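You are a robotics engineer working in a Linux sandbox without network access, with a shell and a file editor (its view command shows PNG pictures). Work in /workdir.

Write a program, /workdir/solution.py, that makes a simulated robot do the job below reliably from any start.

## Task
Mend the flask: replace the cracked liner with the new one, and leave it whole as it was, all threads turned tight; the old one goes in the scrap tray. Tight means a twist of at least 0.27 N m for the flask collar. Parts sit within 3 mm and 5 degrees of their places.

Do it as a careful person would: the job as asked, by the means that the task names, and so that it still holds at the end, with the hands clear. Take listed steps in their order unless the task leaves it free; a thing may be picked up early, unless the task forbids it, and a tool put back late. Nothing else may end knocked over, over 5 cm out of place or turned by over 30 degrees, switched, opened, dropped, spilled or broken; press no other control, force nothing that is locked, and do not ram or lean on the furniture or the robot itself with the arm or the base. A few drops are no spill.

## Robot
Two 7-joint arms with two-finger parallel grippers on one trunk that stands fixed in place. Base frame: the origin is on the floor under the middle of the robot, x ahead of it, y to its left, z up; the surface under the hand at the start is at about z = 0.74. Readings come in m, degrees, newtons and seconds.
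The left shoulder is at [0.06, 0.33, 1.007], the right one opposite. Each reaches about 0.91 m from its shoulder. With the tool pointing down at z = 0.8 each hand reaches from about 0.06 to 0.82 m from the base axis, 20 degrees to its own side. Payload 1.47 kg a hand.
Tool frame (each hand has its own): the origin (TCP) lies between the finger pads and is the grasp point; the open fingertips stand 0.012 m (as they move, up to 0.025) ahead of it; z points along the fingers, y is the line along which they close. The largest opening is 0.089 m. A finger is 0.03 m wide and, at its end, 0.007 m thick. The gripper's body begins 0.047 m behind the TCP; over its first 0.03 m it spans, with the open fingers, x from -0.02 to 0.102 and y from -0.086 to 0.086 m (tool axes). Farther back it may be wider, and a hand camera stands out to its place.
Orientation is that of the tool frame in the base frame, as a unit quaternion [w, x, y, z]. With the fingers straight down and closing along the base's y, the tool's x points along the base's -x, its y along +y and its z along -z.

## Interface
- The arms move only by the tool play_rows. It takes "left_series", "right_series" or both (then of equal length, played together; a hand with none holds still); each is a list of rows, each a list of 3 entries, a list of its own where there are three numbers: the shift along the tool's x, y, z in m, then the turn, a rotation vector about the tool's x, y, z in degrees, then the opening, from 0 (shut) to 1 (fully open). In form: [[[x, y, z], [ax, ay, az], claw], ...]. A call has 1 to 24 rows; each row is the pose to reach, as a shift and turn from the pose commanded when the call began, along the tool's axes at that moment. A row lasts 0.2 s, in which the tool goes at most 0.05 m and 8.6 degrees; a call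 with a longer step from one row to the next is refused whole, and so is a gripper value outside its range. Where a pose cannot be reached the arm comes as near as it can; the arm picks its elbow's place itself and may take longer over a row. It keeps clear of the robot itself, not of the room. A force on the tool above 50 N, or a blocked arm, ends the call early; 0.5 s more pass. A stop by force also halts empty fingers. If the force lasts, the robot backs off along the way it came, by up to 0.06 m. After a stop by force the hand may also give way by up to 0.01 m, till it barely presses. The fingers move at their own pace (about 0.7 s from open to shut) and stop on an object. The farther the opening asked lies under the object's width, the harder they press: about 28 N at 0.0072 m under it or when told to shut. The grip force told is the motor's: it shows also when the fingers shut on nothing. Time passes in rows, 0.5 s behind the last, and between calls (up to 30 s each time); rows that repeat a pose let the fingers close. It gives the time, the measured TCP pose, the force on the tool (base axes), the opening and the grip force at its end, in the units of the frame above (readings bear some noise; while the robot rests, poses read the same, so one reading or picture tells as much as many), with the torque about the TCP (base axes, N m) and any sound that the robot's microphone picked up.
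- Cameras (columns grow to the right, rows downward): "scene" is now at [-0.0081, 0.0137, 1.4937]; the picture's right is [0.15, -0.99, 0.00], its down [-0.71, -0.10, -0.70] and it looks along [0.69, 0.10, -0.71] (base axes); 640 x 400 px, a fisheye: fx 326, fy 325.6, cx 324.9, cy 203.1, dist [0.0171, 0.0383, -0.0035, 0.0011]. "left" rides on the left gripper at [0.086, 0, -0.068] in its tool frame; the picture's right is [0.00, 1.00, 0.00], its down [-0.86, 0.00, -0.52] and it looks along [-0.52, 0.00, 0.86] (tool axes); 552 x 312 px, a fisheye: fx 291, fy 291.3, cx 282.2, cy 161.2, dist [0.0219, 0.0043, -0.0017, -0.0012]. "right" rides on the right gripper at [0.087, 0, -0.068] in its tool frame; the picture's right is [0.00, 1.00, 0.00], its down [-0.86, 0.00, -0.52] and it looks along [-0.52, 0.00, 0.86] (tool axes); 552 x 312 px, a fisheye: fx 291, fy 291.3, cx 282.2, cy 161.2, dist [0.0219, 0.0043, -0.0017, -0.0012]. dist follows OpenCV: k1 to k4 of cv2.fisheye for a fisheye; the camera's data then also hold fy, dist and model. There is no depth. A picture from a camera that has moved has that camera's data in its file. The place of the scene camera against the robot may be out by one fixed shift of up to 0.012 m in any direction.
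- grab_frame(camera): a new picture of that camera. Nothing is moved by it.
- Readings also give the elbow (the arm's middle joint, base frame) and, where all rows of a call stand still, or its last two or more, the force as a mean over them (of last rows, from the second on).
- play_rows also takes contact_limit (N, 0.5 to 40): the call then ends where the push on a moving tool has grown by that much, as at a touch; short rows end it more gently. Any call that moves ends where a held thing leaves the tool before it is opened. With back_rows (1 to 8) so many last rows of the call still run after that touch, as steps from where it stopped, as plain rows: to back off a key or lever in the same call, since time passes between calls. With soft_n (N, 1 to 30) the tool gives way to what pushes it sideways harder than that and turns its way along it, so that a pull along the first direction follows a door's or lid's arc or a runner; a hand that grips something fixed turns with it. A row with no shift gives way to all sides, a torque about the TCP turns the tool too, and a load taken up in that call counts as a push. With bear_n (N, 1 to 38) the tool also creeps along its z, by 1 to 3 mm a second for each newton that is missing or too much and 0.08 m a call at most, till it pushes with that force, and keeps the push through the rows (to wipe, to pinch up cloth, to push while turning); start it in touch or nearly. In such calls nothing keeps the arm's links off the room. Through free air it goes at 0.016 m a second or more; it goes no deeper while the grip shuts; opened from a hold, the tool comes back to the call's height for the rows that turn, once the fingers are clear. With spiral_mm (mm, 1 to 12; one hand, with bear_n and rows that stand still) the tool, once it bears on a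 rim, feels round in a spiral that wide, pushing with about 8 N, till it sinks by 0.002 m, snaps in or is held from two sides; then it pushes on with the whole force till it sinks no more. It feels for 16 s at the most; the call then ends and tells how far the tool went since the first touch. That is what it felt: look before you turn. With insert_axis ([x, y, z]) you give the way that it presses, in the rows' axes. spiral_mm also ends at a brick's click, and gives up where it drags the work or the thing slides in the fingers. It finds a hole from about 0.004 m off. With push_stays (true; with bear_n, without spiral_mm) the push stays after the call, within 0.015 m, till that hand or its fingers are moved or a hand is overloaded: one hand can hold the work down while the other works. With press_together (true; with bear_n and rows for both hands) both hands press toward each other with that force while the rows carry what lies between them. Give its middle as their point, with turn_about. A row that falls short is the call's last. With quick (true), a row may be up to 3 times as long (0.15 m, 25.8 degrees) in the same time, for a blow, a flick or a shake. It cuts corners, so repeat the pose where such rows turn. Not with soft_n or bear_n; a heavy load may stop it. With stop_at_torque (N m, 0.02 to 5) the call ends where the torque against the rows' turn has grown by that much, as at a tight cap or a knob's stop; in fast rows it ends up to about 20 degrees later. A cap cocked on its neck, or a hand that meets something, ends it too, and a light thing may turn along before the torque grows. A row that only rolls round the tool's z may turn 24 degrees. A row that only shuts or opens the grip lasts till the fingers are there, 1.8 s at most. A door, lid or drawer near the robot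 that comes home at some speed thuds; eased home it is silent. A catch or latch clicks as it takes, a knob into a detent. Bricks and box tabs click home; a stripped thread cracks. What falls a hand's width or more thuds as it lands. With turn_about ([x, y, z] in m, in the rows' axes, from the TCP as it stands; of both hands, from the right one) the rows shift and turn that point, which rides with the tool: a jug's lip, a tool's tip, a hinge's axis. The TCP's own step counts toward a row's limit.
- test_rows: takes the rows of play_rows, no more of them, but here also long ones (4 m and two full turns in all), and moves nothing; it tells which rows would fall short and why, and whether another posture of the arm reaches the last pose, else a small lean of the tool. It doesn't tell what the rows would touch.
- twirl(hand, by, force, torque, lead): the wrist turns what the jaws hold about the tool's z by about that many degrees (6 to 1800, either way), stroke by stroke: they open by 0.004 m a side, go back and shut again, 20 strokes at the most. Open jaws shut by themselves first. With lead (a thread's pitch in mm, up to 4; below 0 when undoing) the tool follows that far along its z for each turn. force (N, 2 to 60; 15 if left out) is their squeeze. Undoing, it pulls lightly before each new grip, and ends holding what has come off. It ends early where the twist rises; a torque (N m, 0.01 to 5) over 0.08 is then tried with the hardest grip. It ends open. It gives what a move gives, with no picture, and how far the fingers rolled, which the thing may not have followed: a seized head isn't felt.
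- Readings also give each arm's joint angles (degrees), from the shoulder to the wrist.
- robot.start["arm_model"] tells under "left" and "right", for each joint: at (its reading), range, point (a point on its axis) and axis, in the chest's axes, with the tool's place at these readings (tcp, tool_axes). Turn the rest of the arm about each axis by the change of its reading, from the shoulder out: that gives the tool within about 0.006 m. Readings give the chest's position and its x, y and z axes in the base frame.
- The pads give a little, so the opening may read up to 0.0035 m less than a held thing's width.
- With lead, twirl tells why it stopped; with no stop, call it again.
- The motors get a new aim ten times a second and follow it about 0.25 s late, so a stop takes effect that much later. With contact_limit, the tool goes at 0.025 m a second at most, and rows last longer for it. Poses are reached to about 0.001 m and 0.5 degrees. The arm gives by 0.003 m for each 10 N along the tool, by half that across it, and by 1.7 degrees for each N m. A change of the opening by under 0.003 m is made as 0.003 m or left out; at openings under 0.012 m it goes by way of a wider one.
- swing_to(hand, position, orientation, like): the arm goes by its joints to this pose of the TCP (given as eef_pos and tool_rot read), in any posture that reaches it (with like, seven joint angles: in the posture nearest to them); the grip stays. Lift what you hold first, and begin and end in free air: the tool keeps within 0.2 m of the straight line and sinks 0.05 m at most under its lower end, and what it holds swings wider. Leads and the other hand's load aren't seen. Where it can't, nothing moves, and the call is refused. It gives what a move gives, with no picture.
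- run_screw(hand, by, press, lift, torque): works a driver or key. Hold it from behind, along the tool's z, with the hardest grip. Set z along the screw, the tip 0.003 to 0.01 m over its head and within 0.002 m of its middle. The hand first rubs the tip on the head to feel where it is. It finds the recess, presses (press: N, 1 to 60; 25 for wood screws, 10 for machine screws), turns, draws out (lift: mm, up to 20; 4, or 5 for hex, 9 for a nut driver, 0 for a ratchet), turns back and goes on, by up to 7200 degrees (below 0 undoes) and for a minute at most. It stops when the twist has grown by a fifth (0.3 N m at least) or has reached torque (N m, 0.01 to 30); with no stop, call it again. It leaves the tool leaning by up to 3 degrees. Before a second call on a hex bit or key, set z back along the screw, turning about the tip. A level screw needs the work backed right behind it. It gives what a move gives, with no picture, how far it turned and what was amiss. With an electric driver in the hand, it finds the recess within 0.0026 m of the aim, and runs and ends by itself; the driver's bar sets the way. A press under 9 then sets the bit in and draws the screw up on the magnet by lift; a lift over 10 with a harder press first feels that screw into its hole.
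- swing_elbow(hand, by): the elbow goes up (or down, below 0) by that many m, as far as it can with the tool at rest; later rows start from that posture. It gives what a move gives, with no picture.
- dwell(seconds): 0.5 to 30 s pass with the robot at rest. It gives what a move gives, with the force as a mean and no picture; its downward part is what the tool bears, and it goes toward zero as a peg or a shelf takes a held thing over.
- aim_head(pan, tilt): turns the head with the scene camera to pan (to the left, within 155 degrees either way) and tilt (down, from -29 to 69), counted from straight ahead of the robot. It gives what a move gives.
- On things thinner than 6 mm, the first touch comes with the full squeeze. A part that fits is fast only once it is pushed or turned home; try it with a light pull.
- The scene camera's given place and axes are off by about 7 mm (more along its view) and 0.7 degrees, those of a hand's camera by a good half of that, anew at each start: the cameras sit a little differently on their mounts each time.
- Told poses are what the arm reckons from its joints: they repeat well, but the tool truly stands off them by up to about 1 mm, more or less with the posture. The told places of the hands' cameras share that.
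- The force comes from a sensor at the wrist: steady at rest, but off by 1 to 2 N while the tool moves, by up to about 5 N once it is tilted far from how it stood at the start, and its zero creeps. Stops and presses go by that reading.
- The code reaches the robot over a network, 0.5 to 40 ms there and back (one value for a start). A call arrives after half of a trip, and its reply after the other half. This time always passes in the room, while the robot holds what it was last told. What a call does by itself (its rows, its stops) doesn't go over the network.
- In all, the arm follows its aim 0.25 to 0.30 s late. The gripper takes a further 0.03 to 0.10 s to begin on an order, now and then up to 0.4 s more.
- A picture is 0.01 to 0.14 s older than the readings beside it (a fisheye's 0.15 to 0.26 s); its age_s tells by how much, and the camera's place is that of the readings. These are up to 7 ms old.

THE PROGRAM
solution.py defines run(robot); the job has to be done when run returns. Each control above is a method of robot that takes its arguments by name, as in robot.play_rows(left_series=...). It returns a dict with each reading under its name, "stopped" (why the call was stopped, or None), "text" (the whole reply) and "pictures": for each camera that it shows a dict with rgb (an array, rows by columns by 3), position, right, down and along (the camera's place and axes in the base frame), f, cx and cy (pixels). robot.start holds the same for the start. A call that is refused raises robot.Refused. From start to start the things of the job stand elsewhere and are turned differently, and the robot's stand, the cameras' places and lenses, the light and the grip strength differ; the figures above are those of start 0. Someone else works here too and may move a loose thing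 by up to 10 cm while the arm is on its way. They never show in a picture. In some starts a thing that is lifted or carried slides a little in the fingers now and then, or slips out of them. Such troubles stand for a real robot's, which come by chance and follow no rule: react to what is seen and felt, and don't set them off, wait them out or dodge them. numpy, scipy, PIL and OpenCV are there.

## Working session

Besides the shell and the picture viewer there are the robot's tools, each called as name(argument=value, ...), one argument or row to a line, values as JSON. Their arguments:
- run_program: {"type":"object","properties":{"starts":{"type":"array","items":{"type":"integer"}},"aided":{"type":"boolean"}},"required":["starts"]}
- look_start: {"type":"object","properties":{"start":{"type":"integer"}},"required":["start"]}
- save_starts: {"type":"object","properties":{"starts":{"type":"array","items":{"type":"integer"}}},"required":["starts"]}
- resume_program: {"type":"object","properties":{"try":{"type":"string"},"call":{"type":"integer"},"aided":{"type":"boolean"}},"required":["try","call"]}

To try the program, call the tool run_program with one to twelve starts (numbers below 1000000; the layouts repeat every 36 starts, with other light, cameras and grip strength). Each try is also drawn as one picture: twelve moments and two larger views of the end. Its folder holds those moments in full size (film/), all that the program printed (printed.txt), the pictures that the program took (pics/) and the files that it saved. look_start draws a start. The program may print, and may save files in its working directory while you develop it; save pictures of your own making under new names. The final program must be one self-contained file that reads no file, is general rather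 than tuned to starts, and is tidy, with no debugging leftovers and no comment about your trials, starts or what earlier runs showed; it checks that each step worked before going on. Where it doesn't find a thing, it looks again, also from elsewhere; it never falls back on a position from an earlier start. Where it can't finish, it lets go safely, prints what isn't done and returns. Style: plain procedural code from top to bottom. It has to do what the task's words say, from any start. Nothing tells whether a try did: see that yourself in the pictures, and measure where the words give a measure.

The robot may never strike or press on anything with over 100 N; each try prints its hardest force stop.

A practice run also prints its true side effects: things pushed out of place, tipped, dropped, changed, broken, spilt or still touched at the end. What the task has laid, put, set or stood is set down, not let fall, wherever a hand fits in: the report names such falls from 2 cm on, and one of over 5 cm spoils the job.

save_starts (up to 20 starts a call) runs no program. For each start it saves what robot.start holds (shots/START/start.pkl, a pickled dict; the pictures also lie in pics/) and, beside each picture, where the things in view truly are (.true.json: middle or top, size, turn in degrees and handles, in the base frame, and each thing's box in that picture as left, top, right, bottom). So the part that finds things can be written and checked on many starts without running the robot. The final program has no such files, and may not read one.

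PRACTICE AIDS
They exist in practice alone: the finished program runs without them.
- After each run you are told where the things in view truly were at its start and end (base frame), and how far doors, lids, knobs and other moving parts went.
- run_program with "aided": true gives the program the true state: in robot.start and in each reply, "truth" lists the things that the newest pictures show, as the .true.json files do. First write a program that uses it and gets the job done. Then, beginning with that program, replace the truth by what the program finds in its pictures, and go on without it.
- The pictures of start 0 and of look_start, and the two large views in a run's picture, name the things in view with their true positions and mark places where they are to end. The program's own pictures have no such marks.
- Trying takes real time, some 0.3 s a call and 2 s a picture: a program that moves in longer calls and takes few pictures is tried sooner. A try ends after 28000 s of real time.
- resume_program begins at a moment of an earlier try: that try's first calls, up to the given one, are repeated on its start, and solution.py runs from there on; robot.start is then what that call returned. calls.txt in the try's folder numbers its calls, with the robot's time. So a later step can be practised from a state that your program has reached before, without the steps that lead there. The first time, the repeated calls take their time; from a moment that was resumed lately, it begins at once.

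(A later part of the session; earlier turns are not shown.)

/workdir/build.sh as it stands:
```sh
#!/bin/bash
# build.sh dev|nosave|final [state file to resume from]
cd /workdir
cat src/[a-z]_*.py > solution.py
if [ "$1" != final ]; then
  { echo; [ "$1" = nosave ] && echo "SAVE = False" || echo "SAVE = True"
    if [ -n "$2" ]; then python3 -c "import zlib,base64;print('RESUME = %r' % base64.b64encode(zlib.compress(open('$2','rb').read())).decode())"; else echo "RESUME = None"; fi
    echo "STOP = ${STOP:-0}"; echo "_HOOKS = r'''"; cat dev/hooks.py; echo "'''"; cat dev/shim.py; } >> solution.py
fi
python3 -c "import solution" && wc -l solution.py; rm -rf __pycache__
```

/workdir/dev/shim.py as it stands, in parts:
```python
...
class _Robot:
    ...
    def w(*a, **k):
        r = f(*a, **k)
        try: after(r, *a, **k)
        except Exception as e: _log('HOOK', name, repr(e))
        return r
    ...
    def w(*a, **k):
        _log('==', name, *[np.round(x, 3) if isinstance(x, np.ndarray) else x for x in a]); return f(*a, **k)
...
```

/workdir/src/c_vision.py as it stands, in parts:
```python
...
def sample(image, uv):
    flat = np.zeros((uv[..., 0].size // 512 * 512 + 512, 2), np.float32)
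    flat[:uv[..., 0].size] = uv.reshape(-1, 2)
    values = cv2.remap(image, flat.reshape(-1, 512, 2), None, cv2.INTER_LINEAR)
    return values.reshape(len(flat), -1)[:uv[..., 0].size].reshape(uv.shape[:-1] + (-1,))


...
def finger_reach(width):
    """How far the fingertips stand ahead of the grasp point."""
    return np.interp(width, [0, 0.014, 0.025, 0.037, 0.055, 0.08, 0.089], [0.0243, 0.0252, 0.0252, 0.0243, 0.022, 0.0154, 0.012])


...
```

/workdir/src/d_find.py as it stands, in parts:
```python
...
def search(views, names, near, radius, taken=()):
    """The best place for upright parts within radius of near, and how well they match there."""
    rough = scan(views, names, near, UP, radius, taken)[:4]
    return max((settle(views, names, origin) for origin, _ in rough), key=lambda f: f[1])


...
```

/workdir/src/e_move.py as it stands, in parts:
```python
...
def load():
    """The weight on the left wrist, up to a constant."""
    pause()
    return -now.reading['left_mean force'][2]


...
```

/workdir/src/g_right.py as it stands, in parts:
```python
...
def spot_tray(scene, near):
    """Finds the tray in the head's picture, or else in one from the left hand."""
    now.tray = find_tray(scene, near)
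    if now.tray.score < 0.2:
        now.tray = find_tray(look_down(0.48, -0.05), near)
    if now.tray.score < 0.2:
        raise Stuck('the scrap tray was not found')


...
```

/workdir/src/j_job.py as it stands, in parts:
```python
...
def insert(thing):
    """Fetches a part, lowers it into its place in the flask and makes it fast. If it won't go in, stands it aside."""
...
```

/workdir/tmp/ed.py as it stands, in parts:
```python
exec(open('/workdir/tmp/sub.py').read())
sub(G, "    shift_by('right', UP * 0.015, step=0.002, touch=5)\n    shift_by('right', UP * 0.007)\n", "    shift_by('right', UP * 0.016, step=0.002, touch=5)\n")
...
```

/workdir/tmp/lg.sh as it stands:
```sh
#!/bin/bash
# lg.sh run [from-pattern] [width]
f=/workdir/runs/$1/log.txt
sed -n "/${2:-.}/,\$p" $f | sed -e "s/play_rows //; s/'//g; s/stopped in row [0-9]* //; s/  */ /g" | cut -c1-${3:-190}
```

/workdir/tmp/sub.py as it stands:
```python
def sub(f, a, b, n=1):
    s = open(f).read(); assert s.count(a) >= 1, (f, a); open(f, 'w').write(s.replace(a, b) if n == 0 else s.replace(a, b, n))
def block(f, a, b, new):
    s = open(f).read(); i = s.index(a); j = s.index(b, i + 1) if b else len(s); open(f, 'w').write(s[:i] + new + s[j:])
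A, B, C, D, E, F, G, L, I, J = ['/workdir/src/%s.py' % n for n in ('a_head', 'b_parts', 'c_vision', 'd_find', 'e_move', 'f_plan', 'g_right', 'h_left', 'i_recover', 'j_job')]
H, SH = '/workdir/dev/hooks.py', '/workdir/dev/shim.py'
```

```bash
cd /workdir && sed -i 's/now.tray.score < 0.2/now.tray.score < 0.3/' src/g_right.py && cat > tmp/stat.py <<'E'
import re, glob, sys, numpy as np
nums = lambda s: [float(x) for x in re.findall(r'-?\d+\.?\d*(?:e-?\d+)?', s)]
SURE = dict(cup=.8, stopper=.8, collar=.6, seal=.75, liner=.5, shell=.4)
for d in sorted(glob.glob('/workdir/runs/%s_start*' % sys.argv[1]), key=lambda s: int(s.split('start')[1])):
    out = []; stage = ''; pecks = 0
    try: L = open(d + '/log.txt').read().split('\n')
    except OSError: print(d, 'no log'); continue
    for l in L:
        if '==' in l and 'stand' not in l and 'carry' not in l: stage = l.split('== ')[1][:22].replace('take_off', 'off').replace('put_on', 'on')
        if "touch ['shift_by', 'lower_in']" in l: pecks += 1
        if ' held v' in l:
            m = re.search(r'held (v\d+) (.*) moved \[(.*?)\] tilt (\S+) (?:err \[(.*?)\] tilt (\S+))?', l)
            x = nums(m[3]); e = nums(m[5]) if m[5] else None
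            bad = e and max(map(abs, e)) > 2.5
            if max(map(abs, x)) > 4 or float(m[4]) > 3 or bad: out.append('%s %s moved%s t%s %s' % (m[1], m[2], x, m[4], 'ERR%s t%s' % (e, m[6]) if bad else ''))
        elif ' search v' in l:
            s = float(re.search(r'score (\S+)', l)[1]); m = re.search(r'err \[(.*?)\]', l); w = l.split(); e = max(map(abs, nums(m[1])[:2])) if m else 0
            if w[-1] == 'see_standing' and float(w[6]) < 0.05: odd = s < SURE[w[4]] or e > 3
            elif w[-1] == 'look_at_top': odd = s < 0.45 or e > 2
            else: odd = s < 0.35 or e > 25
            if odd: out.append('%s %s %s s%.2f e%s' % (w[-1][:8], w[3], w[4], s, nums(m[1])[:2] if m else ''))
        elif ' lower_in ' in l:
            if pecks > 1 or 'False' in l: out.append('%s %s x%d' % (stage, 'in' if 'True' in l else 'NOT', pecks))
            pecks = 0
        elif any(k in l for k in ('press_top False', 'REFUSED', 'HOOK', 'swing False', 'Traceback', '!!', 'twist False', 'let_go', 'recovered')): out.append(stage + ': ' + l[6:70].strip())
        elif 'play_rows' in l or 'swing_to' in l:
            if 'stands_twist' not in l and "['press_top'" not in l: out.append(stage + ': ' + re.sub(r"['\[\]]", '', l[6:]).replace('play_rows', '').strip()[:100])
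    print(d.split('start')[1] + ' t%s:' % [l for l in L if '#' in l[:8]][-1].split()[0], ' | '.join(out)[:int(sys.argv[2]) if len(sys.argv) > 2 else 900])
E
./build.sh dev
```

```text
1625 solution.py
```

run_program(
  starts=[14,18,16,3],
  aided=true,
)

```text
start 14: the program ran to its end; ended at 59 s after 33 calls; force stops 0; side effects: none; picture: runs/047_start14/film.png
truly, at the start (base frame, m): flask shell middle [0.63, 0.018, 0.808], turned -130.0 degrees; new liner middle [0.518, 0.328, 0.838], turned -19.0 degrees; flask cup middle [0.615, 0.001, 0.939], turned -130.0 degrees; flask collar middle [0.615, 0.001, 0.898], turned -130.0 degrees; scrap tray top [0.588, -0.165, 0.744], turned -97.0 degrees; soap bar middle [0.39, -0.31, 0.751], turned -97.0 degrees
truly, at the end (base frame, m): flask shell middle [0.63, 0.018, 0.808], turned -130.0 degrees; new liner middle [0.518, 0.328, 0.838], turned -19.0 degrees; flask cup middle [0.615, 0.001, 0.939], turned -130.0 degrees; flask collar middle [0.615, 0.001, 0.898], turned -130.0 degrees; scrap tray top [0.588, -0.165, 0.744], turned -97.0 degrees; scrap tray middle [0.588, -0.165, 0.755], turned -97.0 degrees; soap bar middle [0.39, -0.31, 0.751], turned -97.0 degrees; mate flask leaflet middle [0.893, 0.092, 0.873], turned -92.0 degrees; brass frog middle [0.53, -0.43, 0.776], turned -93.0 degrees; flask board middle [0.523, 0.367, 0.754], turned -95.0 degrees
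0].size].reshape(uv.shape[:-1] + (-1,))
           ~~~~~~~~~~~~~~~~~~~~~~~~~~~~~~~~~~~~~~~~~~~~~~~~~~~~~~~^^^^^^^^^^^^^^^^^^^^^^^
ValueError: cannot reshape array of size 0 into shape (169,0,newaxis)

start 18: the program ran to its end; ended at 60 s after 33 calls; force stops 0; side effects: none; picture: runs/047_start18/film.png
truly, at the start (base frame, m): flask shell middle [0.668, 0.063, 0.808], turned -108.0 degrees; new liner middle [0.558, 0.306, 0.838], turned -120.0 degrees; flask cup middle [0.661, 0.043, 0.939], turned -108.0 degrees; flask collar middle [0.661, 0.043, 0.898], turned -108.0 degrees; scrap tray top [0.551, -0.131, 0.744], turned -83.0 degrees; soap bar middle [0.39, -0.31, 0.751], turned -97.0 degrees; scrap tray middle [0.551, -0.131, 0.755], turned -83.0 degrees
truly, at the end (base frame, m): flask shell middle [0.668, 0.063, 0.808], turned -108.0 degrees; new liner middle [0.558, 0.306, 0.838], turned -120.0 degrees; flask cup middle [0.661, 0.043, 0.939], turned -108.0 degrees; flask collar middle [0.661, 0.043, 0.898], turned -108.0 degrees; scrap tray top [0.551, -0.131, 0.744], turned -83.0 degrees; scrap tray middle [0.551, -0.131, 0.755], turned -83.0 degrees; mate flask leaflet middle [0.885, 0.067, 0.873], turned -90.0 degrees; flask board middle [0.531, 0.365, 0.754], turned -67.0 degrees; soap bar middle [0.39, -0.31, 0.751], turned -97.0 degrees; brass frog middle [0.53, -0.43, 0.776], turned -93.0 degrees
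0].size].reshape(uv.shape[:-1] + (-1,))
           ~~~~~~~~~~~~~~~~~~~~~~~~~~~~~~~~~~~~~~~~~~~~~~~~~~~~~~~^^^^^^^^^^^^^^^^^^^^^^^
ValueError: cannot reshape array of size 0 into shape (169,0,newaxis)

start 16: the program ran to its end; ended at 58 s after 33 calls; force stops 0; side effects: none; picture: runs/047_start16/film.png
truly, at the start (base frame, m): flask shell middle [0.565, 0.216, 0.808], turned -46.0 degrees; new liner middle [0.558, 0.39, 0.838], turned -137.0 degrees; flask cup middle [0.58, 0.2, 0.939], turned -46.0 degrees; flask collar middle [0.58, 0.2, 0.898], turned -46.0 degrees; scrap tray top [0.561, -0.02, 0.744], turned -98.0 degrees; soap bar middle [0.39, -0.21, 0.751], turned -97.0 degrees; scrap tray middle [0.561, -0.02, 0.755], turned -98.0 degrees; brass frog middle [0.53, -0.33, 0.776], turned -93.0 degrees
truly, at the end (base frame, m): flask shell middle [0.565, 0.216, 0.808], turned -46.0 degrees; new liner middle [0.558, 0.39, 0.838], turned -137.0 degrees; flask cup middle [0.58, 0.2, 0.939], turned -46.0 degrees; flask collar middle [0.58, 0.2, 0.898], turned -46.0 degrees; scrap tray top [0.561, -0.02, 0.744], turned -98.0 degrees; scrap tray middle [0.561, -0.02, 0.755], turned -98.0 degrees; flask board middle [0.583, 0.462, 0.754], turned -80.0 degrees; mate flask leaflet middle [0.885, 0.154, 0.873], turned -98.0 degrees; soap bar middle [0.39, -0.21, 0.751], turned -97.0 degrees
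0].size].reshape(uv.shape[:-1] + (-1,))
           ~~~~~~~~~~~~~~~~~~~~~~~~~~~~~~~~~~~~~~~~~~~~~~~~~~~~~~~^^^^^^^^^^^^^^^^^^^^^^^
ValueError: cannot reshape array of size 0 into shape (169,0,newaxis)

start 3: the program ran to its end; ended at 59 s after 33 calls; force stops 0; side effects: none; picture: runs/047_start3/film.png
truly, at the start (base frame, m): flask shell middle [0.6, 0.036, 0.808], turned -151.0 degrees; new liner middle [0.687, 0.377, 0.838], turned -154.0 degrees; flask cup middle [0.581, 0.026, 0.939], turned -151.0 degrees; flask collar middle [0.581, 0.026, 0.898], turned -151.0 degrees; scrap tray top [0.577, -0.194, 0.744], turned -97.0 degrees; soap bar middle [0.39, -0.31, 0.751], turned -97.0 degrees
truly, at the end (base frame, m): flask shell middle [0.6, 0.036, 0.808], turned -151.0 degrees; new liner middle [0.687, 0.377, 0.838], turned -154.0 degrees; flask cup middle [0.581, 0.026, 0.939], turned -151.0 degrees; flask collar middle [0.581, 0.026, 0.898], turned -151.0 degrees; scrap tray top [0.577, -0.194, 0.744], turned -97.0 degrees; scrap tray middle [0.577, -0.194, 0.755], turned -97.0 degrees; soap bar middle [0.39, -0.31, 0.751], turned -97.0 degrees; mate flask leaflet middle [0.87, 0.033, 0.873], turned -97.0 degrees; flask board middle [0.571, 0.344, 0.754], turned -88.0 degrees; brass frog middle [0.53, -0.43, 0.776], turned -93.0 degrees
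0].size].reshape(uv.shape[:-1] + (-1,))
           ~~~~~~~~~~~~~~~~~~~~~~~~~~~~~~~~~~~~~~~~~~~~~~~~~~~~~~~^^^^^^^^^^^^^^^^^^^^^^^
ValueError: cannot reshape array of size 0 into shape (169,0,newaxis)
```

```bash
cd /workdir && python3 - <<'E'
import sys; sys.path.insert(0,'/workdir/tmp')
from sub import *
sub(C, "    return values.reshape(len(flat), -1)[:uv[..., 0].size].reshape(uv.shape[:-1] + (-1,))", "    values = values.reshape(len(flat), -1)\n    return values[:uv[..., 0].size].reshape(uv.shape[:-1] + values.shape[1:])")
sub(C, "    return np.interp(width, [0, 0.014, 0.025, 0.037, 0.055, 0.08, 0.089], [0.0243, 0.0252, 0.0252, 0.0243, 0.022, 0.0154, 0.012])", "    return np.interp(1000 * width, [0, 14, 25, 37, 55, 80, 89], [24.3, 25.2, 25.2, 24.3, 22, 15.4, 12]) / 1000")
E
./build.sh dev; tmp/lg.sh 047_start3 . 150 | head -22; python3 - <<'E'
import json,glob,collections
seen=collections.defaultdict(list)
for f in glob.glob('/workdir/shots/*/pics/*scene*.true.json'):
    d=json.load(open(f)); d=d if isinstance(d,list) else d.get('things',d)
    for t in d:
        c=t.get('centre') or t.get('middle') or t.get('top')
        if c: seen[t['name']].append((c,t.get('size')))
import numpy as np
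for k,v in seen.items():
    c=np.array([x[0] for x in v]); print(k,len(v),c.min(0),c.max(0),v[0][1])
E
```

```text
1626 solution.py
 0 #0 == survey
 20 #17 search v5 cup 1 0.45 [0.5626 0.0304 0.74 ] score 0.78 err [-18.4 4.4 0. ] tilt 0 survey
 20 #17 search v5 cup 1 0.03 [0.5627 0.0304 0.74 ] score 0.78 err [-18.3 4.4 0. ] tilt 0 survey
 20 #17 search v5 cup 1 0.03 [0.5823 0.0271 0.74 ] score 0.68 err [1.3 1.1 0. ] tilt 0 survey
 20 #17 search v5 cup 1 0.03 [0.5831 0.0266 0.74 ] score 0.86 err [2.1 0.6 0. ] tilt 0 survey
 20 #17 handle 27 true 29.0
 20 #17 search v5 liner 4 0.28 [0.688 0.3781 0.741 ] score 0.60 err [ 1. 1.1 -0. ] tilt 0 survey
 20 #17 tray [ 0.56 -0.192 0.768] -6 score 0.69
 33 #19 == set_up_flask
 43 #23 search v6 cup 1 0.1 [0.5778 0.0225 0.74 ] score 0.80 err [-3.2 -3.5 0. ] tilt 0 spot_flask
 48 #26 search v7 cup 1 0.1 [0.5809 0.0223 0.74 ] score 0.81 err [-0.1 -3.7 0. ] tilt 0 spot_flask
 53 #29 search v8 cup 1 0.1 [0.5778 0.0224 0.74 ] score 0.81 err [-3.2 -3.6 0. ] tilt 0 spot_flask
 53 #29 mount [-0.5 -4.5 6.1] [-0.42 -0.27 0.06] [0.5818 0.0274 0.74 ] score 0.80 err [ 0.8 1.4 -0. ] tilt 0
 59 #33 Traceback (most recent call last):
 File "solution.py", line 1622, in run
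 try: _run(_Robot(robot))
 ~~~~^^^^^^^^^^^^^^^
 File "solution.py", line 1500, in run
 step(*arguments)
 ~~~~^^^^^^^^^^^^
 File "solution.py", line 1612, in w
 try: return f(*a, **k)
flask shell 40 [ 0.5   -0.036  0.808] [0.728 0.249 0.808] [0.13, 0.086, 0.136]
new liner 40 [0.497 0.276 0.772] [0.887 0.528 0.838] [0.066, 0.066, 0.178]
flask cup 40 [ 0.488 -0.058  0.939] [0.727 0.232 0.939] [0.057, 0.056, 0.046]
flask collar 40 [ 0.488 -0.058  0.898] [0.727 0.232 0.898] [0.083, 0.082, 0.072]
scrap tray 55 [ 0.501 -0.225  0.744] [0.705 0.036 0.755] [0.112, 0.242]
soap bar 24 [ 0.39  -0.36   0.751] [ 0.49  -0.16   0.751] [0.07, 0.044, 0.022]
brass frog 2 [ 0.53  -0.33   0.776] [ 0.53  -0.28   0.776] [0.046, 0.056, 0.072]
flask board 3 [0.5   0.373 0.754] [0.58  0.459 0.754] [0.2, 0.26, 0.029]
```

run_program(
  starts=[14,18,16,3],
  aided=true,
)

```text
start 14: the program ran to its end; ended at 896 s after 500 calls; force stops 0; side effects: none; picture: runs/048_start14/film.png
truly, at the start (base frame, m): flask shell middle [0.63, 0.018, 0.808], turned -130.0 degrees; new liner middle [0.518, 0.328, 0.838], turned -19.0 degrees; flask cup middle [0.615, 0.001, 0.939], turned -130.0 degrees; flask collar middle [0.615, 0.001, 0.898], turned -130.0 degrees; scrap tray top [0.588, -0.165, 0.744], turned -97.0 degrees; soap bar middle [0.39, -0.31, 0.751], turned -97.0 degrees
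truly, at the end (base frame, m): flask shell middle [0.633, 0.014, 0.808], turned -136.0 degrees; flask cup middle [0.617, -0.001, 0.939], turned -148.0 degrees; flask collar middle [0.617, -0.001, 0.898], turned -84.0 degrees; cracked liner middle [0.574, -0.159, 0.833], turned -128.0 degrees; scrap tray top [0.588, -0.165, 0.744], turned -97.0 degrees
The flask is mended and the old liner is in the scrap tray.

start 18: the program ran to its end; ended at 569 s after 323 calls; force stops 0; side effects: wj shell is still touched; picture: runs/048_start18/film.png
truly, at the start (base frame, m): flask shell middle [0.668, 0.063, 0.808], turned -108.0 degrees; new liner middle [0.558, 0.306, 0.838], turned -120.0 degrees; flask cup middle [0.661, 0.043, 0.939], turned -108.0 degrees; flask collar middle [0.661, 0.043, 0.898], turned -108.0 degrees; scrap tray top [0.551, -0.131, 0.744], turned -83.0 degrees; soap bar middle [0.39, -0.31, 0.751], turned -97.0 degrees; scrap tray middle [0.551, -0.131, 0.755], turned -83.0 degrees
truly, at the end (base frame, m): flask shell middle [0.436, 0.101, 0.808], turned -90.0 degrees; new liner middle [0.437, 0.078, 0.837], turned -152.0 degrees; neck seal middle [0.438, 0.078, 0.904], turned -169.0 degrees; stopper middle [0.622, 0.136, 0.759], turned -78.0 degrees; flask cup middle [0.357, 0.255, 0.763], turned 37.0 degrees; flask collar middle [0.308, 0.44, 0.776], turned 29.0 degrees; cracked liner middle [0.325, 0.633, 0.829], turned -10.0 degrees; scrap tray top [0.551, -0.131, 0.744], turned -83.0 degrees; scrap tray middle [0.551, -0.131, 0.755], turned -83.0 degrees; flask board middle [0.531, 0.365, 0.754], turned -67.0 degrees; soap bar middle [0.39, -0.31, 0.751], turned -97.0 degrees; mate flask leaflet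 middle [0.885, 0.067, 0.873], turned -90.0 degrees
ution.py", line 1286, in recover
    now.stack += [thing] * press_top(thing, near)
                 ~~~~~~~~^~~~~~~~~~~~~~~~~~~~~~~~
TypeError: can't multiply sequence by non-int of type 'numpy.bool'

start 16: the program ran to its end; ended at 884 s after 484 calls; force stops 0; side effects: none; picture: runs/048_start16/film.png
truly, at the start (base frame, m): flask shell middle [0.565, 0.216, 0.808], turned -46.0 degrees; new liner middle [0.558, 0.39, 0.838], turned -137.0 degrees; flask cup middle [0.58, 0.2, 0.939], turned -46.0 degrees; flask collar middle [0.58, 0.2, 0.898], turned -46.0 degrees; scrap tray top [0.561, -0.02, 0.744], turned -98.0 degrees; soap bar middle [0.39, -0.21, 0.751], turned -97.0 degrees; scrap tray middle [0.561, -0.02, 0.755], turned -98.0 degrees; brass frog middle [0.53, -0.33, 0.776], turned -93.0 degrees
truly, at the end (base frame, m): flask shell middle [0.566, 0.215, 0.808], turned -51.0 degrees; flask cup middle [0.579, 0.197, 0.939], turned 133.0 degrees; flask collar middle [0.579, 0.198, 0.898], turned -3.0 degrees; cracked liner middle [0.577, -0.012, 0.833], turned -38.0 degrees; scrap tray top [0.561, -0.02, 0.744], turned -98.0 degrees
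The flask is mended and the old liner is in the scrap tray.

start 3: the program ran to its end; ended at 1387 s after 721 calls; force stops 0; side effects: none; picture: runs/048_start3/film.png
truly, at the start (base frame, m): flask shell middle [0.6, 0.036, 0.808], turned -151.0 degrees; new liner middle [0.687, 0.377, 0.838], turned -154.0 degrees; flask cup middle [0.581, 0.026, 0.939], turned -151.0 degrees; flask collar middle [0.581, 0.026, 0.898], turned -151.0 degrees; scrap tray top [0.577, -0.194, 0.744], turned -97.0 degrees; soap bar middle [0.39, -0.31, 0.751], turned -97.0 degrees
truly, at the end (base frame, m): flask shell middle [0.452, 0.091, 0.808], turned -138.0 degrees; stopper middle [0.437, 0.076, 0.933], turned -49.0 degrees; flask cup middle [0.564, 0.259, 0.777], turned -98.0 degrees; flask collar middle [0.436, 0.076, 0.898], turned -93.0 degrees; cracked liner middle [0.569, 0.513, 0.829], turned -67.0 degrees; scrap tray top [0.577, -0.194, 0.744], turned -97.0 degrees
Stopped: the left hand could not get to where it was needed. Not done: fit the cup, put the flask back, scrap the old liner.
```

```bash
cd /workdir; python3 tmp/stat.py 048 2200
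```

```text
3 t1381: off old liner: #203     move, shift_by, take stopped in row 7 (left hand): the held thing left the tool; the comman | off old liner: #203 !! recover old liner the old liner left the hand | off old liner: #228     move, shift_by, take stopped in row 11 (left hand): the held thing left the tool; the comma | off old liner: #266    recovered old liner [0.5709 0.5145 0.732 ] | on new liner: #289     move, rise_to, go_to stopped in row 1 (left hand): the held thing left the tool; the comman | on new liner: #289 !! recover new liner the new liner left the hand | on new liner: #290     move, rise_to, recover stopped in row 3 (left hand): the held thing left the tool; the comm | on new liner: #411    swing False left [ 38.  19. -47. 103.  26.  32.  99.] | on new liner: #412    swing False left [ 38.  19. -47. 103.  26.  32.  99.] | on new liner: #484    recovered new liner [0.443  0.6327 0.7313] | see_stan v80 collar s0.45 e[1.3, 0.8] | see_stan v82 collar s0.56 e[1.4, 0.7] | on cup: #673     move, rise_to, go_to stopped in row 5 (left hand): the held thing left the tool; the comman | on cup: #673 !! recover cup the cup left the hand | let_go: #707 == let_go | let_go: #712    play_rows ['move', 'shift_by', 'let_go'] ['the left wris | let_go: #713    play_rows ['grip', 'let_go', 'run'] ['the left wrist lea | let_go: #714    play_rows ['move', 'rise_to', 'let_go'] ['hardest press | let_go: #715    swing_to ['swing', 'fold_away', 'let_go'] ['hardest pres | let_go: #716    play_rows ['move', 'let_go', 'run'] ['hardest press of b | let_go: #717     grip, release, withdraw_right hardest press of base, trunk or arm so far: 52 N, stops so fa | let_go: #718    play_rows ['move', 'withdraw_right', 'let_go'] ['hardest | let_go: #719    play_rows ['move', 'withdraw_right',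 'let_go'] ['hardest | let_go: #720    play_rows ['move', 'withdraw_right', 'let_go'] ['hardest | let_go: #721    swing_to swing, fold_away, withdraw_right hardest press of base, trunk or arm so far: 52 N, 
14 t896: look_at_ v18 cup s0.97 e[0.9, 2.1] | see_stan v23 collar s0.58 e[0.1, 1.0] | look_at_ v24 liner s0.72 e[-0.1, 2.6] | look_at_ v26 liner s0.87 e[0.5, 2.1] | look_at_ v28 shell s0.80 e[1.4, 2.2] | on new liner NOT x0 | on new liner in x2 | on collar NOT x1 | on collar in x2 | v49 cup moved[0.2, 0.5, 6.5] t0.0 
16 t884: on collar NOT x1Traceback (most recent call last):
  File "/workdir/tmp/stat.py", line 9, in <module>
    if '==' in l and 'stand' not in l and 'carry' not in l: stage = l.split('== ')[1][:22].replace('take_off', 'off').replace('put_on', 'on')
                                                                    ~~~~~~~~~~~~~~^^^
IndexError: list index out of range
```

```bash
cd /workdir && sed -i "s/if '==' in l and/if '== ' in l and/" tmp/stat.py; python3 tmp/stat.py 048 1200 | tail -2; tmp/lg.sh 048_start3 "== take_off old" 210 | grep -v "touch \[" | cut -c1-200 | head -90
```

```text
16 t884: on collar NOT x1
18 t569: on seal: #298    press_top False | on seal: #298 !! recover seal the seal does not sit in its place | on seal: #323    press_top False | on seal: #323 Traceback (most recent call last): | on seal: ack (most recent call last):
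 372 #189 == take_off old liner
 380 #195 search v26 liner 1 0.005 [0.4372 0.0789 0.74 ] score 0.84 err [0.2 0.9 0. ] tilt 0 look_at_top
 391 #201 took old liner 0.0315 [ 21. -16. 14. 152. 12. 14. -9.] [-0.5, 0.3, 1.6]
 393 #203 [move, shift_by, take] [(left hand): the held thing left the tool; the commanded pose is now the measured one] L [0.4374, 0.0788, 0.991] w 0.0 R [0.4351, 0.0773, 0.8199]
 394 #203 !! recover old liner the old liner left the hand
 416 #220 free v29 old liner 3 [0.4358 0.0805 0.8362] elev 89 brg -49 score 0.74 w 295 true [0.437, 0.077, 0.837] 0
 416 #220 grip (array([0.437, 0.079, 0.93 ]), brg -54 lean 29 need 30, 0.0329)
 428 #226 took old liner 0.0327 [ 42. -14. -10. 149. 23. 20. -41.] [0.7, 1.1, 1.7]
 430 #228 [move, shift_by, take] [(left hand): the held thing left the tool; the commanded pose is now the measured one] L [0.4377, 0.0784, 1.0201] w 0.0 R [0.4352, 0.0771, 0.8199]
 452 #244 free v32 old liner 3 [0.4344 0.0801 0.8366] elev 88 brg -38 score 0.75 w 300 true [0.436, 0.077, 0.837] 0
 452 #244 grip (array([0.437, 0.078, 0.931]), brg -53 lean 28 need 30, 0.0329)
 465 #250 took old liner 0.0327 [ 40. -14. -8. 148. 24. 21. -42.] [0.2, 0.9, 2.0]
 470 #252 == stand [0.564 0.512 0.74 ]
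 486 #263 set_down [0.5646 0.5117 0.9231] [ -3. 1. -16. 136. 2. 12. -1.]
 489 #266 search v33 liner 1 0.01 [0.5709 0.5145 0.732 ] score 0.76 err [ 1.9 1.5 -0. ] tilt 0 see_standing
 489 #266 recovered old liner [0.5709 0.5145 0.732 ]
 489 #266 == put_on new liner
 496 #272 search v34 shell 1 0.005 [0.4373 0.0787 0.74 ] score 0.80 err [ 0.7 1.4 -0. ] tilt 0 look_at_top
 503 #278 search v35 liner 1 0.13 [0.6882 0.3784 0.741 ] score 0.75 err [ 1.2 1.4 -0. ] tilt 0 see_standing
 508 #282 search v36 liner 1 0.01 [0.6866 0.3773 0.741 ] score 0.65 err [-0.4 0.3 -0. ] tilt 0 see_standing
 515 #286 took new liner 0.0327 [ -4. 16. -0. 115. 0. 19. -0.] [0.5, 1.3, 0.3]
 518 #289 [move, rise_to, go_to] [(left hand): the held thing left the tool; the commanded pose is now the measured one] L [0.6872, 0.3767, 0.9583] w 0.0 R [0.4351, 0.0767, 0.8198]
 518 #289 !! recover new liner the new liner left the hand
 518 #290 [move, rise_to, recover] [(left hand): the held thing left the tool; the commanded pose is now the measured one] L [0.6863, 0.3771, 0.9955] w 0.0 R [0.4352, 0.0767, 0.8199]
 524 #295 free v37 new liner 1 [0.6877 0.377 0.8385] elev 89 brg 39 score 0.71 w 51 true [0.686, 0.377, 0.838] 0
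 556 #310 free v40 new liner 3 [0.6532 0.3898 0.7787] elev 1 brg 96 score 0.19 w -97 true [0.831, 0.397, 0.773] 90
 556 #310 free v40 new liner 1 [0.6538 0.3112 0.8075] elev 83 brg 94 score 0.59 w 68 true [0.831, 0.397, 0.773] 90
 597 #325 free v43 new liner 3 [0.6161 0.3498 0.7772] elev -5 brg 121 score 0.28 w -22 true [0.831, 0.397, 0.773] 90
 607 #329 free v44 new liner 1 [1.041 0.249 0.7947] elev 15 brg 106 score 0.60 w 74 true [0.831, 0.397, 0.773] 90
 638 #343 free v47 new liner 3 [1.0494 0.2616 0.8452] elev 86 brg -38 score 0.35 w -47 true [0.831, 0.397, 0.773] 90
 638 #343 free v47 new liner 1 [1.0595 0.419 0.7604] elev 2 brg -99 score 0.49 w 43 true [0.831, 0.397, 0.773] 90
 672 #357 free v50 new liner 3 [1.047 0.4182 0.7696] elev -12 brg 86 score 0.27 w -29 true [0.831, 0.397, 0.773] 90
 678 #361 free v51 new liner 1 [0.6471 0.2965 0.824 ] elev 88 brg -56 score 0.60 w 69 true [0.831, 0.397, 0.773] 90
 710 #375 free v54 new liner 3 [0.6243 0.3337 0.7786] elev -4 brg -61 score 0.22 w -71 true [0.831, 0.397, 0.773] 90
 710 #375 free v54 new liner 1 [0.6475 0.2964 0.8239] elev 89 brg -73 score 0.60 w 71 true [0.831, 0.397, 0.773] 90
 750 #391 free v57 new liner 3 [0.6472 0.3221 0.7731] elev 0 brg -101 score 0.27 w -54 true [0.831, 0.397, 0.773] 90
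 762 #395 free v58 new liner 1 [0.8403 0.3956 0.761 ] elev -1 brg 5 score 0.58 w 62 true [0.831, 0.397, 0.773] 90
 792 #409 free v61 new liner 3 [0.8352 0.3974 0.7718] elev -0 brg 5 score 0.54 w 69 true [0.831, 0.397, 0.773] 90
 792 #409 grip (array([0.782, 0.393, 0.782]), brg 5 lean 10 need 100, np.float64(0.065))
 798 #411 swing False left [ 38. 19. -47. 103. 26. 32. 99.]
 799 #412 swing False left [ 38. 19. -47. 103. 26. 32. 99.]
 809 #417 took new liner 0.0657 [ 5. 58. -17. 64. 18. 50. -8.] [0.8, 0.4, -0.1]
 828 #430 set_down [0.4015 0.5988 0.7855] [ 2. 11. -37. 145. 22. 16. -17.]
 835 #436 free v62 new liner 1 [0.403 0.6106 0.7344] elev -25 brg -142 score 0.48 w 40 true [0.436, 0.637, 0.773] 90
 868 #450 free v65 new liner 3 [0.4367 0.6381 0.7719] elev 0 brg 38 score 0.65 w 183 true [0.436, 0.637, 0.773] 90
 868 #450 grip (array([0.442, 0.643, 0.781]), brg 38 lean -25 need 65, np.float64(0.065))
 886 #457 took new liner 0.0657 [-38. 38. -1. 93. 0. 74. -1.] [0.2, -0.8, 1.0]
 899 #464 set_down [0.4372 0.627 0.8384] [-28. 33. -10. 156. -2. -74. 6.]
 907 #470 free v66 new liner 1 [0.4441 0.6322 0.8362] elev 90 brg 36 score 0.77 w 59 true [0.442, 0.632, 0.829] 0
 939 #484 free v69 new liner 3 [0.443 0.6327 0.8283] elev 90 brg -92 score 0.62 w 219 true [0.442, 0.632, 0.829] 0
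 939 #484 recovered new liner [0.443 0.6327 0.7313]
 954 #490 search v70 shell 1 0.005 [0.437 0.0783 0.74 ] score 0.82 err [ 1.4 1. -0. ] tilt 0 look_at_top
 961 #496 search v71 liner 1 0.13 [0.4435 0.6338 0.7313] score 0.89 err [ 1.5 1.8 -0.7] tilt 0 see_standing
 965 #500 search v72 liner 1 0.01 [0.4434 0.6331 0.7313] score 0.68 err [ 1.4 1.1 -0.7] tilt 0 see_standing
 972 #504 took new liner 0.0327 [-36. -7. -2. 146. -1. 11. 1.] [0.4, 0.2, -0.9]
 988 #518 held v73 new liner moved [-0.2 -1.2 -0.1] tilt 0.0 err [ 1.5 -0.5 1.2] tilt 0
 1000 #521 lower_in True 1 [ 0.9 -1.2 1.1]
 1015 #528 press_top True
 1015 #528 == put_on seal
 1018 #532 search v74 liner 1 0.005 [0.4366 0.0786 0.74 ] score 0.62 err [0.6 0.6 0. ] tilt 0 look_at_top
 1025 #538 search v75 seal 1 0.13 [0.3968 0.4722 0.582 ] score 0.90 err [0.8 1.2 0. ] tilt 0 see_standing
 1028 #541 search v76 seal 1 0.01 [0.397 0.4719 0.582 ] score 0.91 err [1. 0.9 0. ] tilt 0 see_standing
 1036 #546 took seal 0.0125 [-23. 4. -2. 152. 1. 24. 17.] [0.4, 0.2, 0.0]
 1050 #558 held v77 seal moved [-0.1 0.6 0. ] tilt 0.0 err [ 0.9 -0.2 -0.1] tilt 0
 1053 #560 lower_in True 1 [ 0.4 -1.2 24.1]
 1064 #567 press_top True
 1064 #567 == put_on collar
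 1067 #571 search v78 liner 1 0.005 [0.4366 0.0778 0.74 ] score 0.69 err [0.6 0.8 0. ] tilt 0 look_at_top
 1074 #577 search v79 collar 1 0.13 [0.3562 0.369 0.618 ] score 0.78 err [ 1.2 1. -0. ] tilt 0 see_standing
 1078 #580 search v80 collar 1 0.01 [0.3563 0.3688 0.618 ] score 0.45 err [ 1.3 0.8 -0. ] tilt 0 see_standing
 1081 #583 search v81 collar 1 0.13 [0.3565 0.3693 0.618 ] score 0.78 err [ 1.5 1.3 -0. ] tilt 0 see_standing
 1084 #586 search v82 collar 1 0.01 [0.3564 0.3687 0.618 ] score 0.56 err [ 1.4 0.7 -0. ] tilt 0 see_standing
 1091 #590 took collar 0.0486 [ -5. -18. -3. 162. -1. 35. -89.] [0.6, 0.1, 0.0]
 1103 #601 held v83 collar moved [-0.7 0.1 1. ] tilt 0.0 err [ 1. 0.9 -1. ] tilt 0
 1110 #603 lower_in True 1 [-0.3 -2.4 8.7]
 1112 #606 twirl [screw_tight, insert, put_on] [fingers rolled: 950.0, strokes: 6] L [0.4362, 0.0778, 0.9467] w 0.0714 R [0.4347, 0.0756, 0.82]
 1176 #607 twirl [screw_tight, insert, put_on] [fingers rolled: 110.0, strokes: 3, stopped: the twist at the wrist rose to the torque asked for] L [0.436, 0.078, 0.946] w 0.0707 R [0.4348, 0.0756, 0.8
 1202 #609 [stands_twist, screw_tight, insert] [(left hand): the torque grew by the amount asked; the commanded pose is now the measured one] L [0.4358, 0.0779, 0.9462] w 0.0471 R [0.4346, 0.0758, 0.8
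 1205 #610 twist True
 1218 #616 press_top True
 1218 #616 == put_on stopper
 1220 #620 search v84 collar 1 0.005 [0.4368 0.0775 0.74 ] score 0.73 err [0.8 0.5 0. ] tilt 0 look_at_top
 1227 #626 search v85 stopper 1 0.13 [0.6219 0.1365 0.566 ] score 0.93 err [0.9 0.5 0. ] tilt 0 see_standing
 1233 #630 search v86 stopper 1 0.01 [0.6221 0.1362 0.566 ] score 0.93 err [1.1 0.2 0. ] tilt 0 see_standing
 1242 #635 took stopper 0.0391 [ 16. 36. 4. 97. -3. 47. -108.] [0.8, 0.1, 0.1]
 1253 #644 held v87 stopper moved [ 1.2 0.1 -0. ] tilt 0.0 err [-0.1 0.1 0.2] tilt 0
 1257 #646 lower_in True 1 [-0.2 -2.8 7.8]
 1268 #653 press_top True
 1268 #653 == put_on cup
 1271 #657 search v88 stopper 1 0.005 [0.4374 0.0772 0.74 ] score 0.80 err [ 0.4 0.2 -0. ] tilt 0 look_at_top
```

View /workdir/runs/048_start3/film.png

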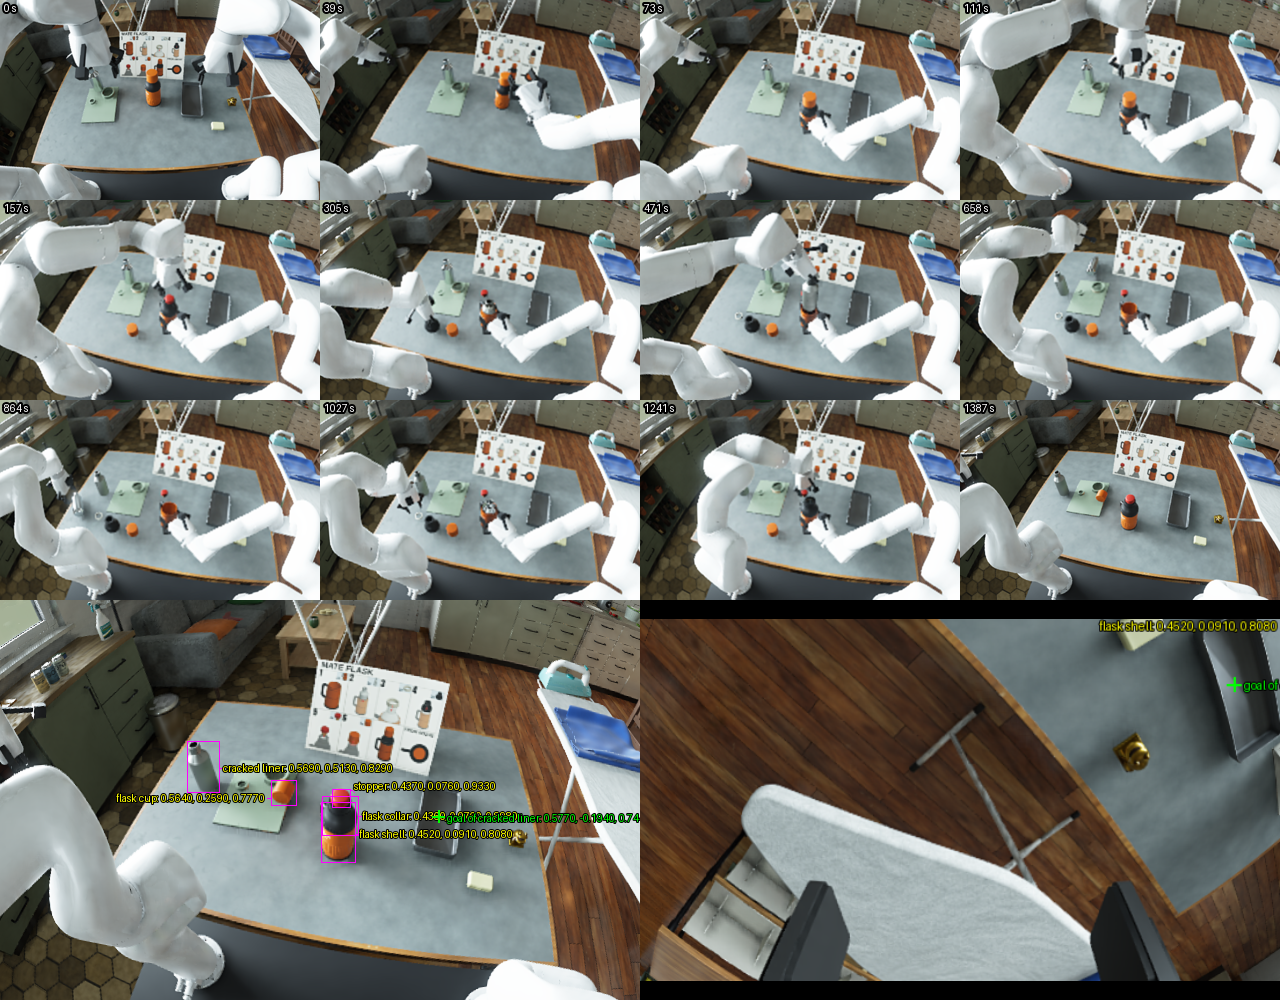

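```bash
cd /workdir && tmp/lg.sh 048_start3 "== put_on cup" 330 | head -20; echo; tmp/lg.sh 048_start18 "== put_on seal" 230 | head -16;  echo; tmp/lg.sh 048_start14 "== put_on new" 200 | head -14; tmp/lg.sh 048_start14 "== put_on collar" 200 | head -14
```

```text
 1268 #653 == put_on cup
 1271 #657 search v88 stopper 1 0.005 [0.4374 0.0772 0.74 ] score 0.80 err [ 0.4 0.2 -0. ] tilt 0 look_at_top
 1278 #663 search v89 cup 1 0.13 [0.349 0.248 0.564] score 0.90 err [1. 1. 0.] tilt 0 see_standing
 1281 #666 search v90 cup 1 0.01 [0.3486 0.2479 0.564 ] score 0.80 err [0.6 0.9 0. ] tilt 0 see_standing
 1287 #670 took cup 0.0562 [ 17. -7. -1. 163. 0. 24. -90.] [0.4, -0.1, -0.1]
 1290 #673 [move, rise_to, go_to] [(left hand): the held thing left the tool; the commanded pose is now the measured one] L [0.3485, 0.2486, 0.8792] w 0.0 R [0.4346, 0.0756, 0.8199]
 1291 #673 !! recover cup the cup left the hand
 1300 #679 free v91 cup 1 [0.3457 0.2476 0.767 ] elev -90 brg -164 score 0.96 w 74 true [0.343, 0.246, 0.763] 0
 1329 #694 free v94 cup 3 [0.3441 0.2464 0.7596] elev -89 brg 75 score 0.85 w 260 true [0.343, 0.246, 0.763] 0
 1329 #694 grip (array([0.346, 0.254, 0.764]), brg -106 lean 50 need -129, np.float64(0.05561818181818182))
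 1348 #701 took cup 0.0562 [ -9. 15. -4. 146. 51. 62. -161.] [1.7, 1.6, 5.7]
 1356 #707 == let_go
 1356 #707 == stand [0.348 0.248 0.74 ]
 1363 #712 [move, shift_by, let_go] [the left wrist leant on something, up to 52 N, hardest press of base, trunk or arm so far: 52 N, stops so far: 1, (left hand): the arm was blocked (hand on something outside); the commanded pose is now the measured one] L [0.3697, 0.2332, 1.0188] w 0.0555 R [0.4345, 0.0753, 0.8199]
 1368 #713 [grip, let_go, run] [the left wrist leant on something, up to 6 N, heard: thud, hardest press of base, trunk or arm so far: 52 N, stops so far: 1] L [0.3694, 0.2332, 1.0189] w 0.0756 R [0.4345, 0.0753, 0.8199]
 1369 #714 [move, rise_to, let_go] [hardest press of base, trunk or arm so far: 52 N, stops so far: 1] L [0.369, 0.2328, 1.0795] w 0.0756 R [0.4345, 0.0753, 0.8199]
 1370 #715 swing_to [swing, fold_away, let_go] [hardest press of base, trunk or arm so far: 52 N, stops so far: 1] L [0.22, 0.6799, 1.1506] w 0.0756 R [0.4345, 0.0752, 0.8199]
 1374 #716 [move, let_go, run] [hardest press of base, trunk or arm so far: 52 N, stops so far: 1] L [0.2205, 0.6798, 1.1504] w 0.0756 R [0.4345, 0.0753, 0.8199]
 1374 #717 [grip, release, withdraw_right] [hardest press of base, trunk or arm so far: 52 N, stops so far: 1] L [0.2204, 0.6798, 1.1505] w 0.0756 R [0.4345, 0.0753, 0.8199]
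 1376 #718 [move, withdraw_right, let_go] [hardest press of base, trunk or arm so far: 52 N, stops so far: 1] L [0.2205, 0.68, 1.1502] w 0.0756 R [0.3853, 0.0215, 0.8223]

 484 #259 == put_on seal
 487 #263 search v32 liner 1 0.005 [0.434 0.0806 0.74 ] score 0.60 err [-1. 0.6 0. ] tilt 0 look_at_top
 493 #269 search v33 seal 1 0.13 [0.4116 0.4825 0.582 ] score 0.94 err [-2.4 -0.5 0. ] tilt 0 see_standing
 496 #272 search v34 seal 1 0.01 [0.4116 0.4824 0.582 ] score 0.91 err [-2.4 -0.6 0. ] tilt 0 see_standing
 503 #277 took seal 0.0104 [-24. 8. -2. 146. 1. 26. -32.] [-0.1, -0.4, 0.3]
 516 #289 held v35 seal moved [1. 0.6 0. ] tilt 0.0 err [-0.9 1.1 -0.4] tilt 0
 518 #291 touch [shift_by, lower_in] [0.4474, 0.0695, 0.9505]
 520 #291 lower_in True 1 [-1. -0.2 22.9]
 524 #296 touch [press_top, insert] [0.4349, 0.0802, 0.9322]
 532 #298 press_top False
 532 #298 !! recover seal the seal does not sit in its place
 550 #314 free v38 seal 3 [0.4363 0.079 0.904 ] elev 85 brg -14 score 0.65 w 105 true [0.438, 0.078, 0.904] 3
 561 #321 touch [press_top, recover] [0.4353, 0.0803, 0.932]
 569 #323 press_top False
 569 #323 Traceback (most recent call last):
 File "solution.py", line 1369, in put_on

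 413 #218 == put_on new liner
 420 #224 search v28 shell 1 0.005 [0.4364 0.0861 0.74 ] score 0.80 err [ 1.4 2.2 -0. ] tilt 0 look_at_top
 427 #230 search v29 liner 1 0.13 [0.5204 0.3304 0.741 ] score 0.64 err [ 2.4 2.4 -0. ] tilt 0 see_standing
 431 #234 search v30 liner 1 0.01 [0.5187 0.3284 0.741 ] score 0.72 err [ 0.7 0.4 -0. ] tilt 0 see_standing
 438 #238 took new liner 0.0328 [ 0. -14. 0. 151. -0. 14. 0.] [-0.3, -0.5, 0.0]
 448 #248 held v31 new liner moved [ 0.5 -1.2 0.3] tilt 0.0 err [1.3 1.3 0.1] tilt 0
 455 #251 touch [move, shift_by] [0.4353, 0.0852, 0.9335]
 460 #251 lower_in False 1 [0.2 2.3 2.3]
 469 #255 held v32 new liner moved [ 0.6 -0.1 0.3] tilt 0.0 err [2. 0.5 1.9] tilt 1
 476 #258 touch [move, shift_by] [0.4354, 0.0852, 0.9335]
 483 #261 touch [shift_by, lower_in] [0.4337, 0.0867, 0.9339]
 486 #264 touch [shift_by, lower_in] [0.4354, 0.0828, 0.933]
 487 #264 lower_in True 25 [1.1 0.1 1.8]
 494 #269 touch [press_top, insert] [0.4371, 0.0859, 0.9513]
 558 #312 == put_on collar
 561 #316 search v37 liner 1 0.005 [0.4359 0.0844 0.74 ] score 0.72 err [0.9 1.4 0. ] tilt 0 look_at_top
 569 #322 search v38 collar 1 0.13 [0.3243 0.3933 0.618 ] score 0.71 err [ 0.3 1.3 -0. ] tilt 0 see_standing
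 572 #325 search v39 collar 1 0.01 [0.3244 0.3928 0.618 ] score 0.66 err [ 0.4 0.8 -0. ] tilt 0 see_standing
 579 #329 took collar 0.0488 [-13. -24. -1. 167. -0. 37. -90.] [-0.4, -0.2, -0.3]
 591 #340 held v40 collar moved [0.8 0.7 0. ] tilt 0.0 err [-0.2 0.7 0.3] tilt 0
 592 #342 touch [shift_by, lower_in] [0.4375, 0.0844, 0.9587]
 597 #342 lower_in False 1 [-0.5 0.3 16.4]
 602 #345 held v41 collar moved [-0.4 -0.2 0. ] tilt 0.0 err [-0.3 0.4 -0. ] tilt 0
 604 #347 touch [shift_by, lower_in] [0.4368, 0.084, 0.9584]
 610 #350 touch [shift_by, lower_in] [0.4356, 0.0847, 0.9524]
 611 #350 lower_in True 25 [-1.9 0.8 10.1]
 613 #353 twirl [screw_tight, insert, put_on] [fingers rolled: 950.0, strokes: 6] L [0.4349, 0.0837, 0.9446] w 0.0728 R [0.4342, 0.0809, 0.8208]
 676 #354 twirl [screw_tight, insert, put_on] [fingers rolled: 132.0, strokes: 3, stopped: the twist at the wrist rose to the torque asked for] L [0.4354, 0.0832, 0.9442] w 0.0721 R [0.4345, 0.0804, 0
```

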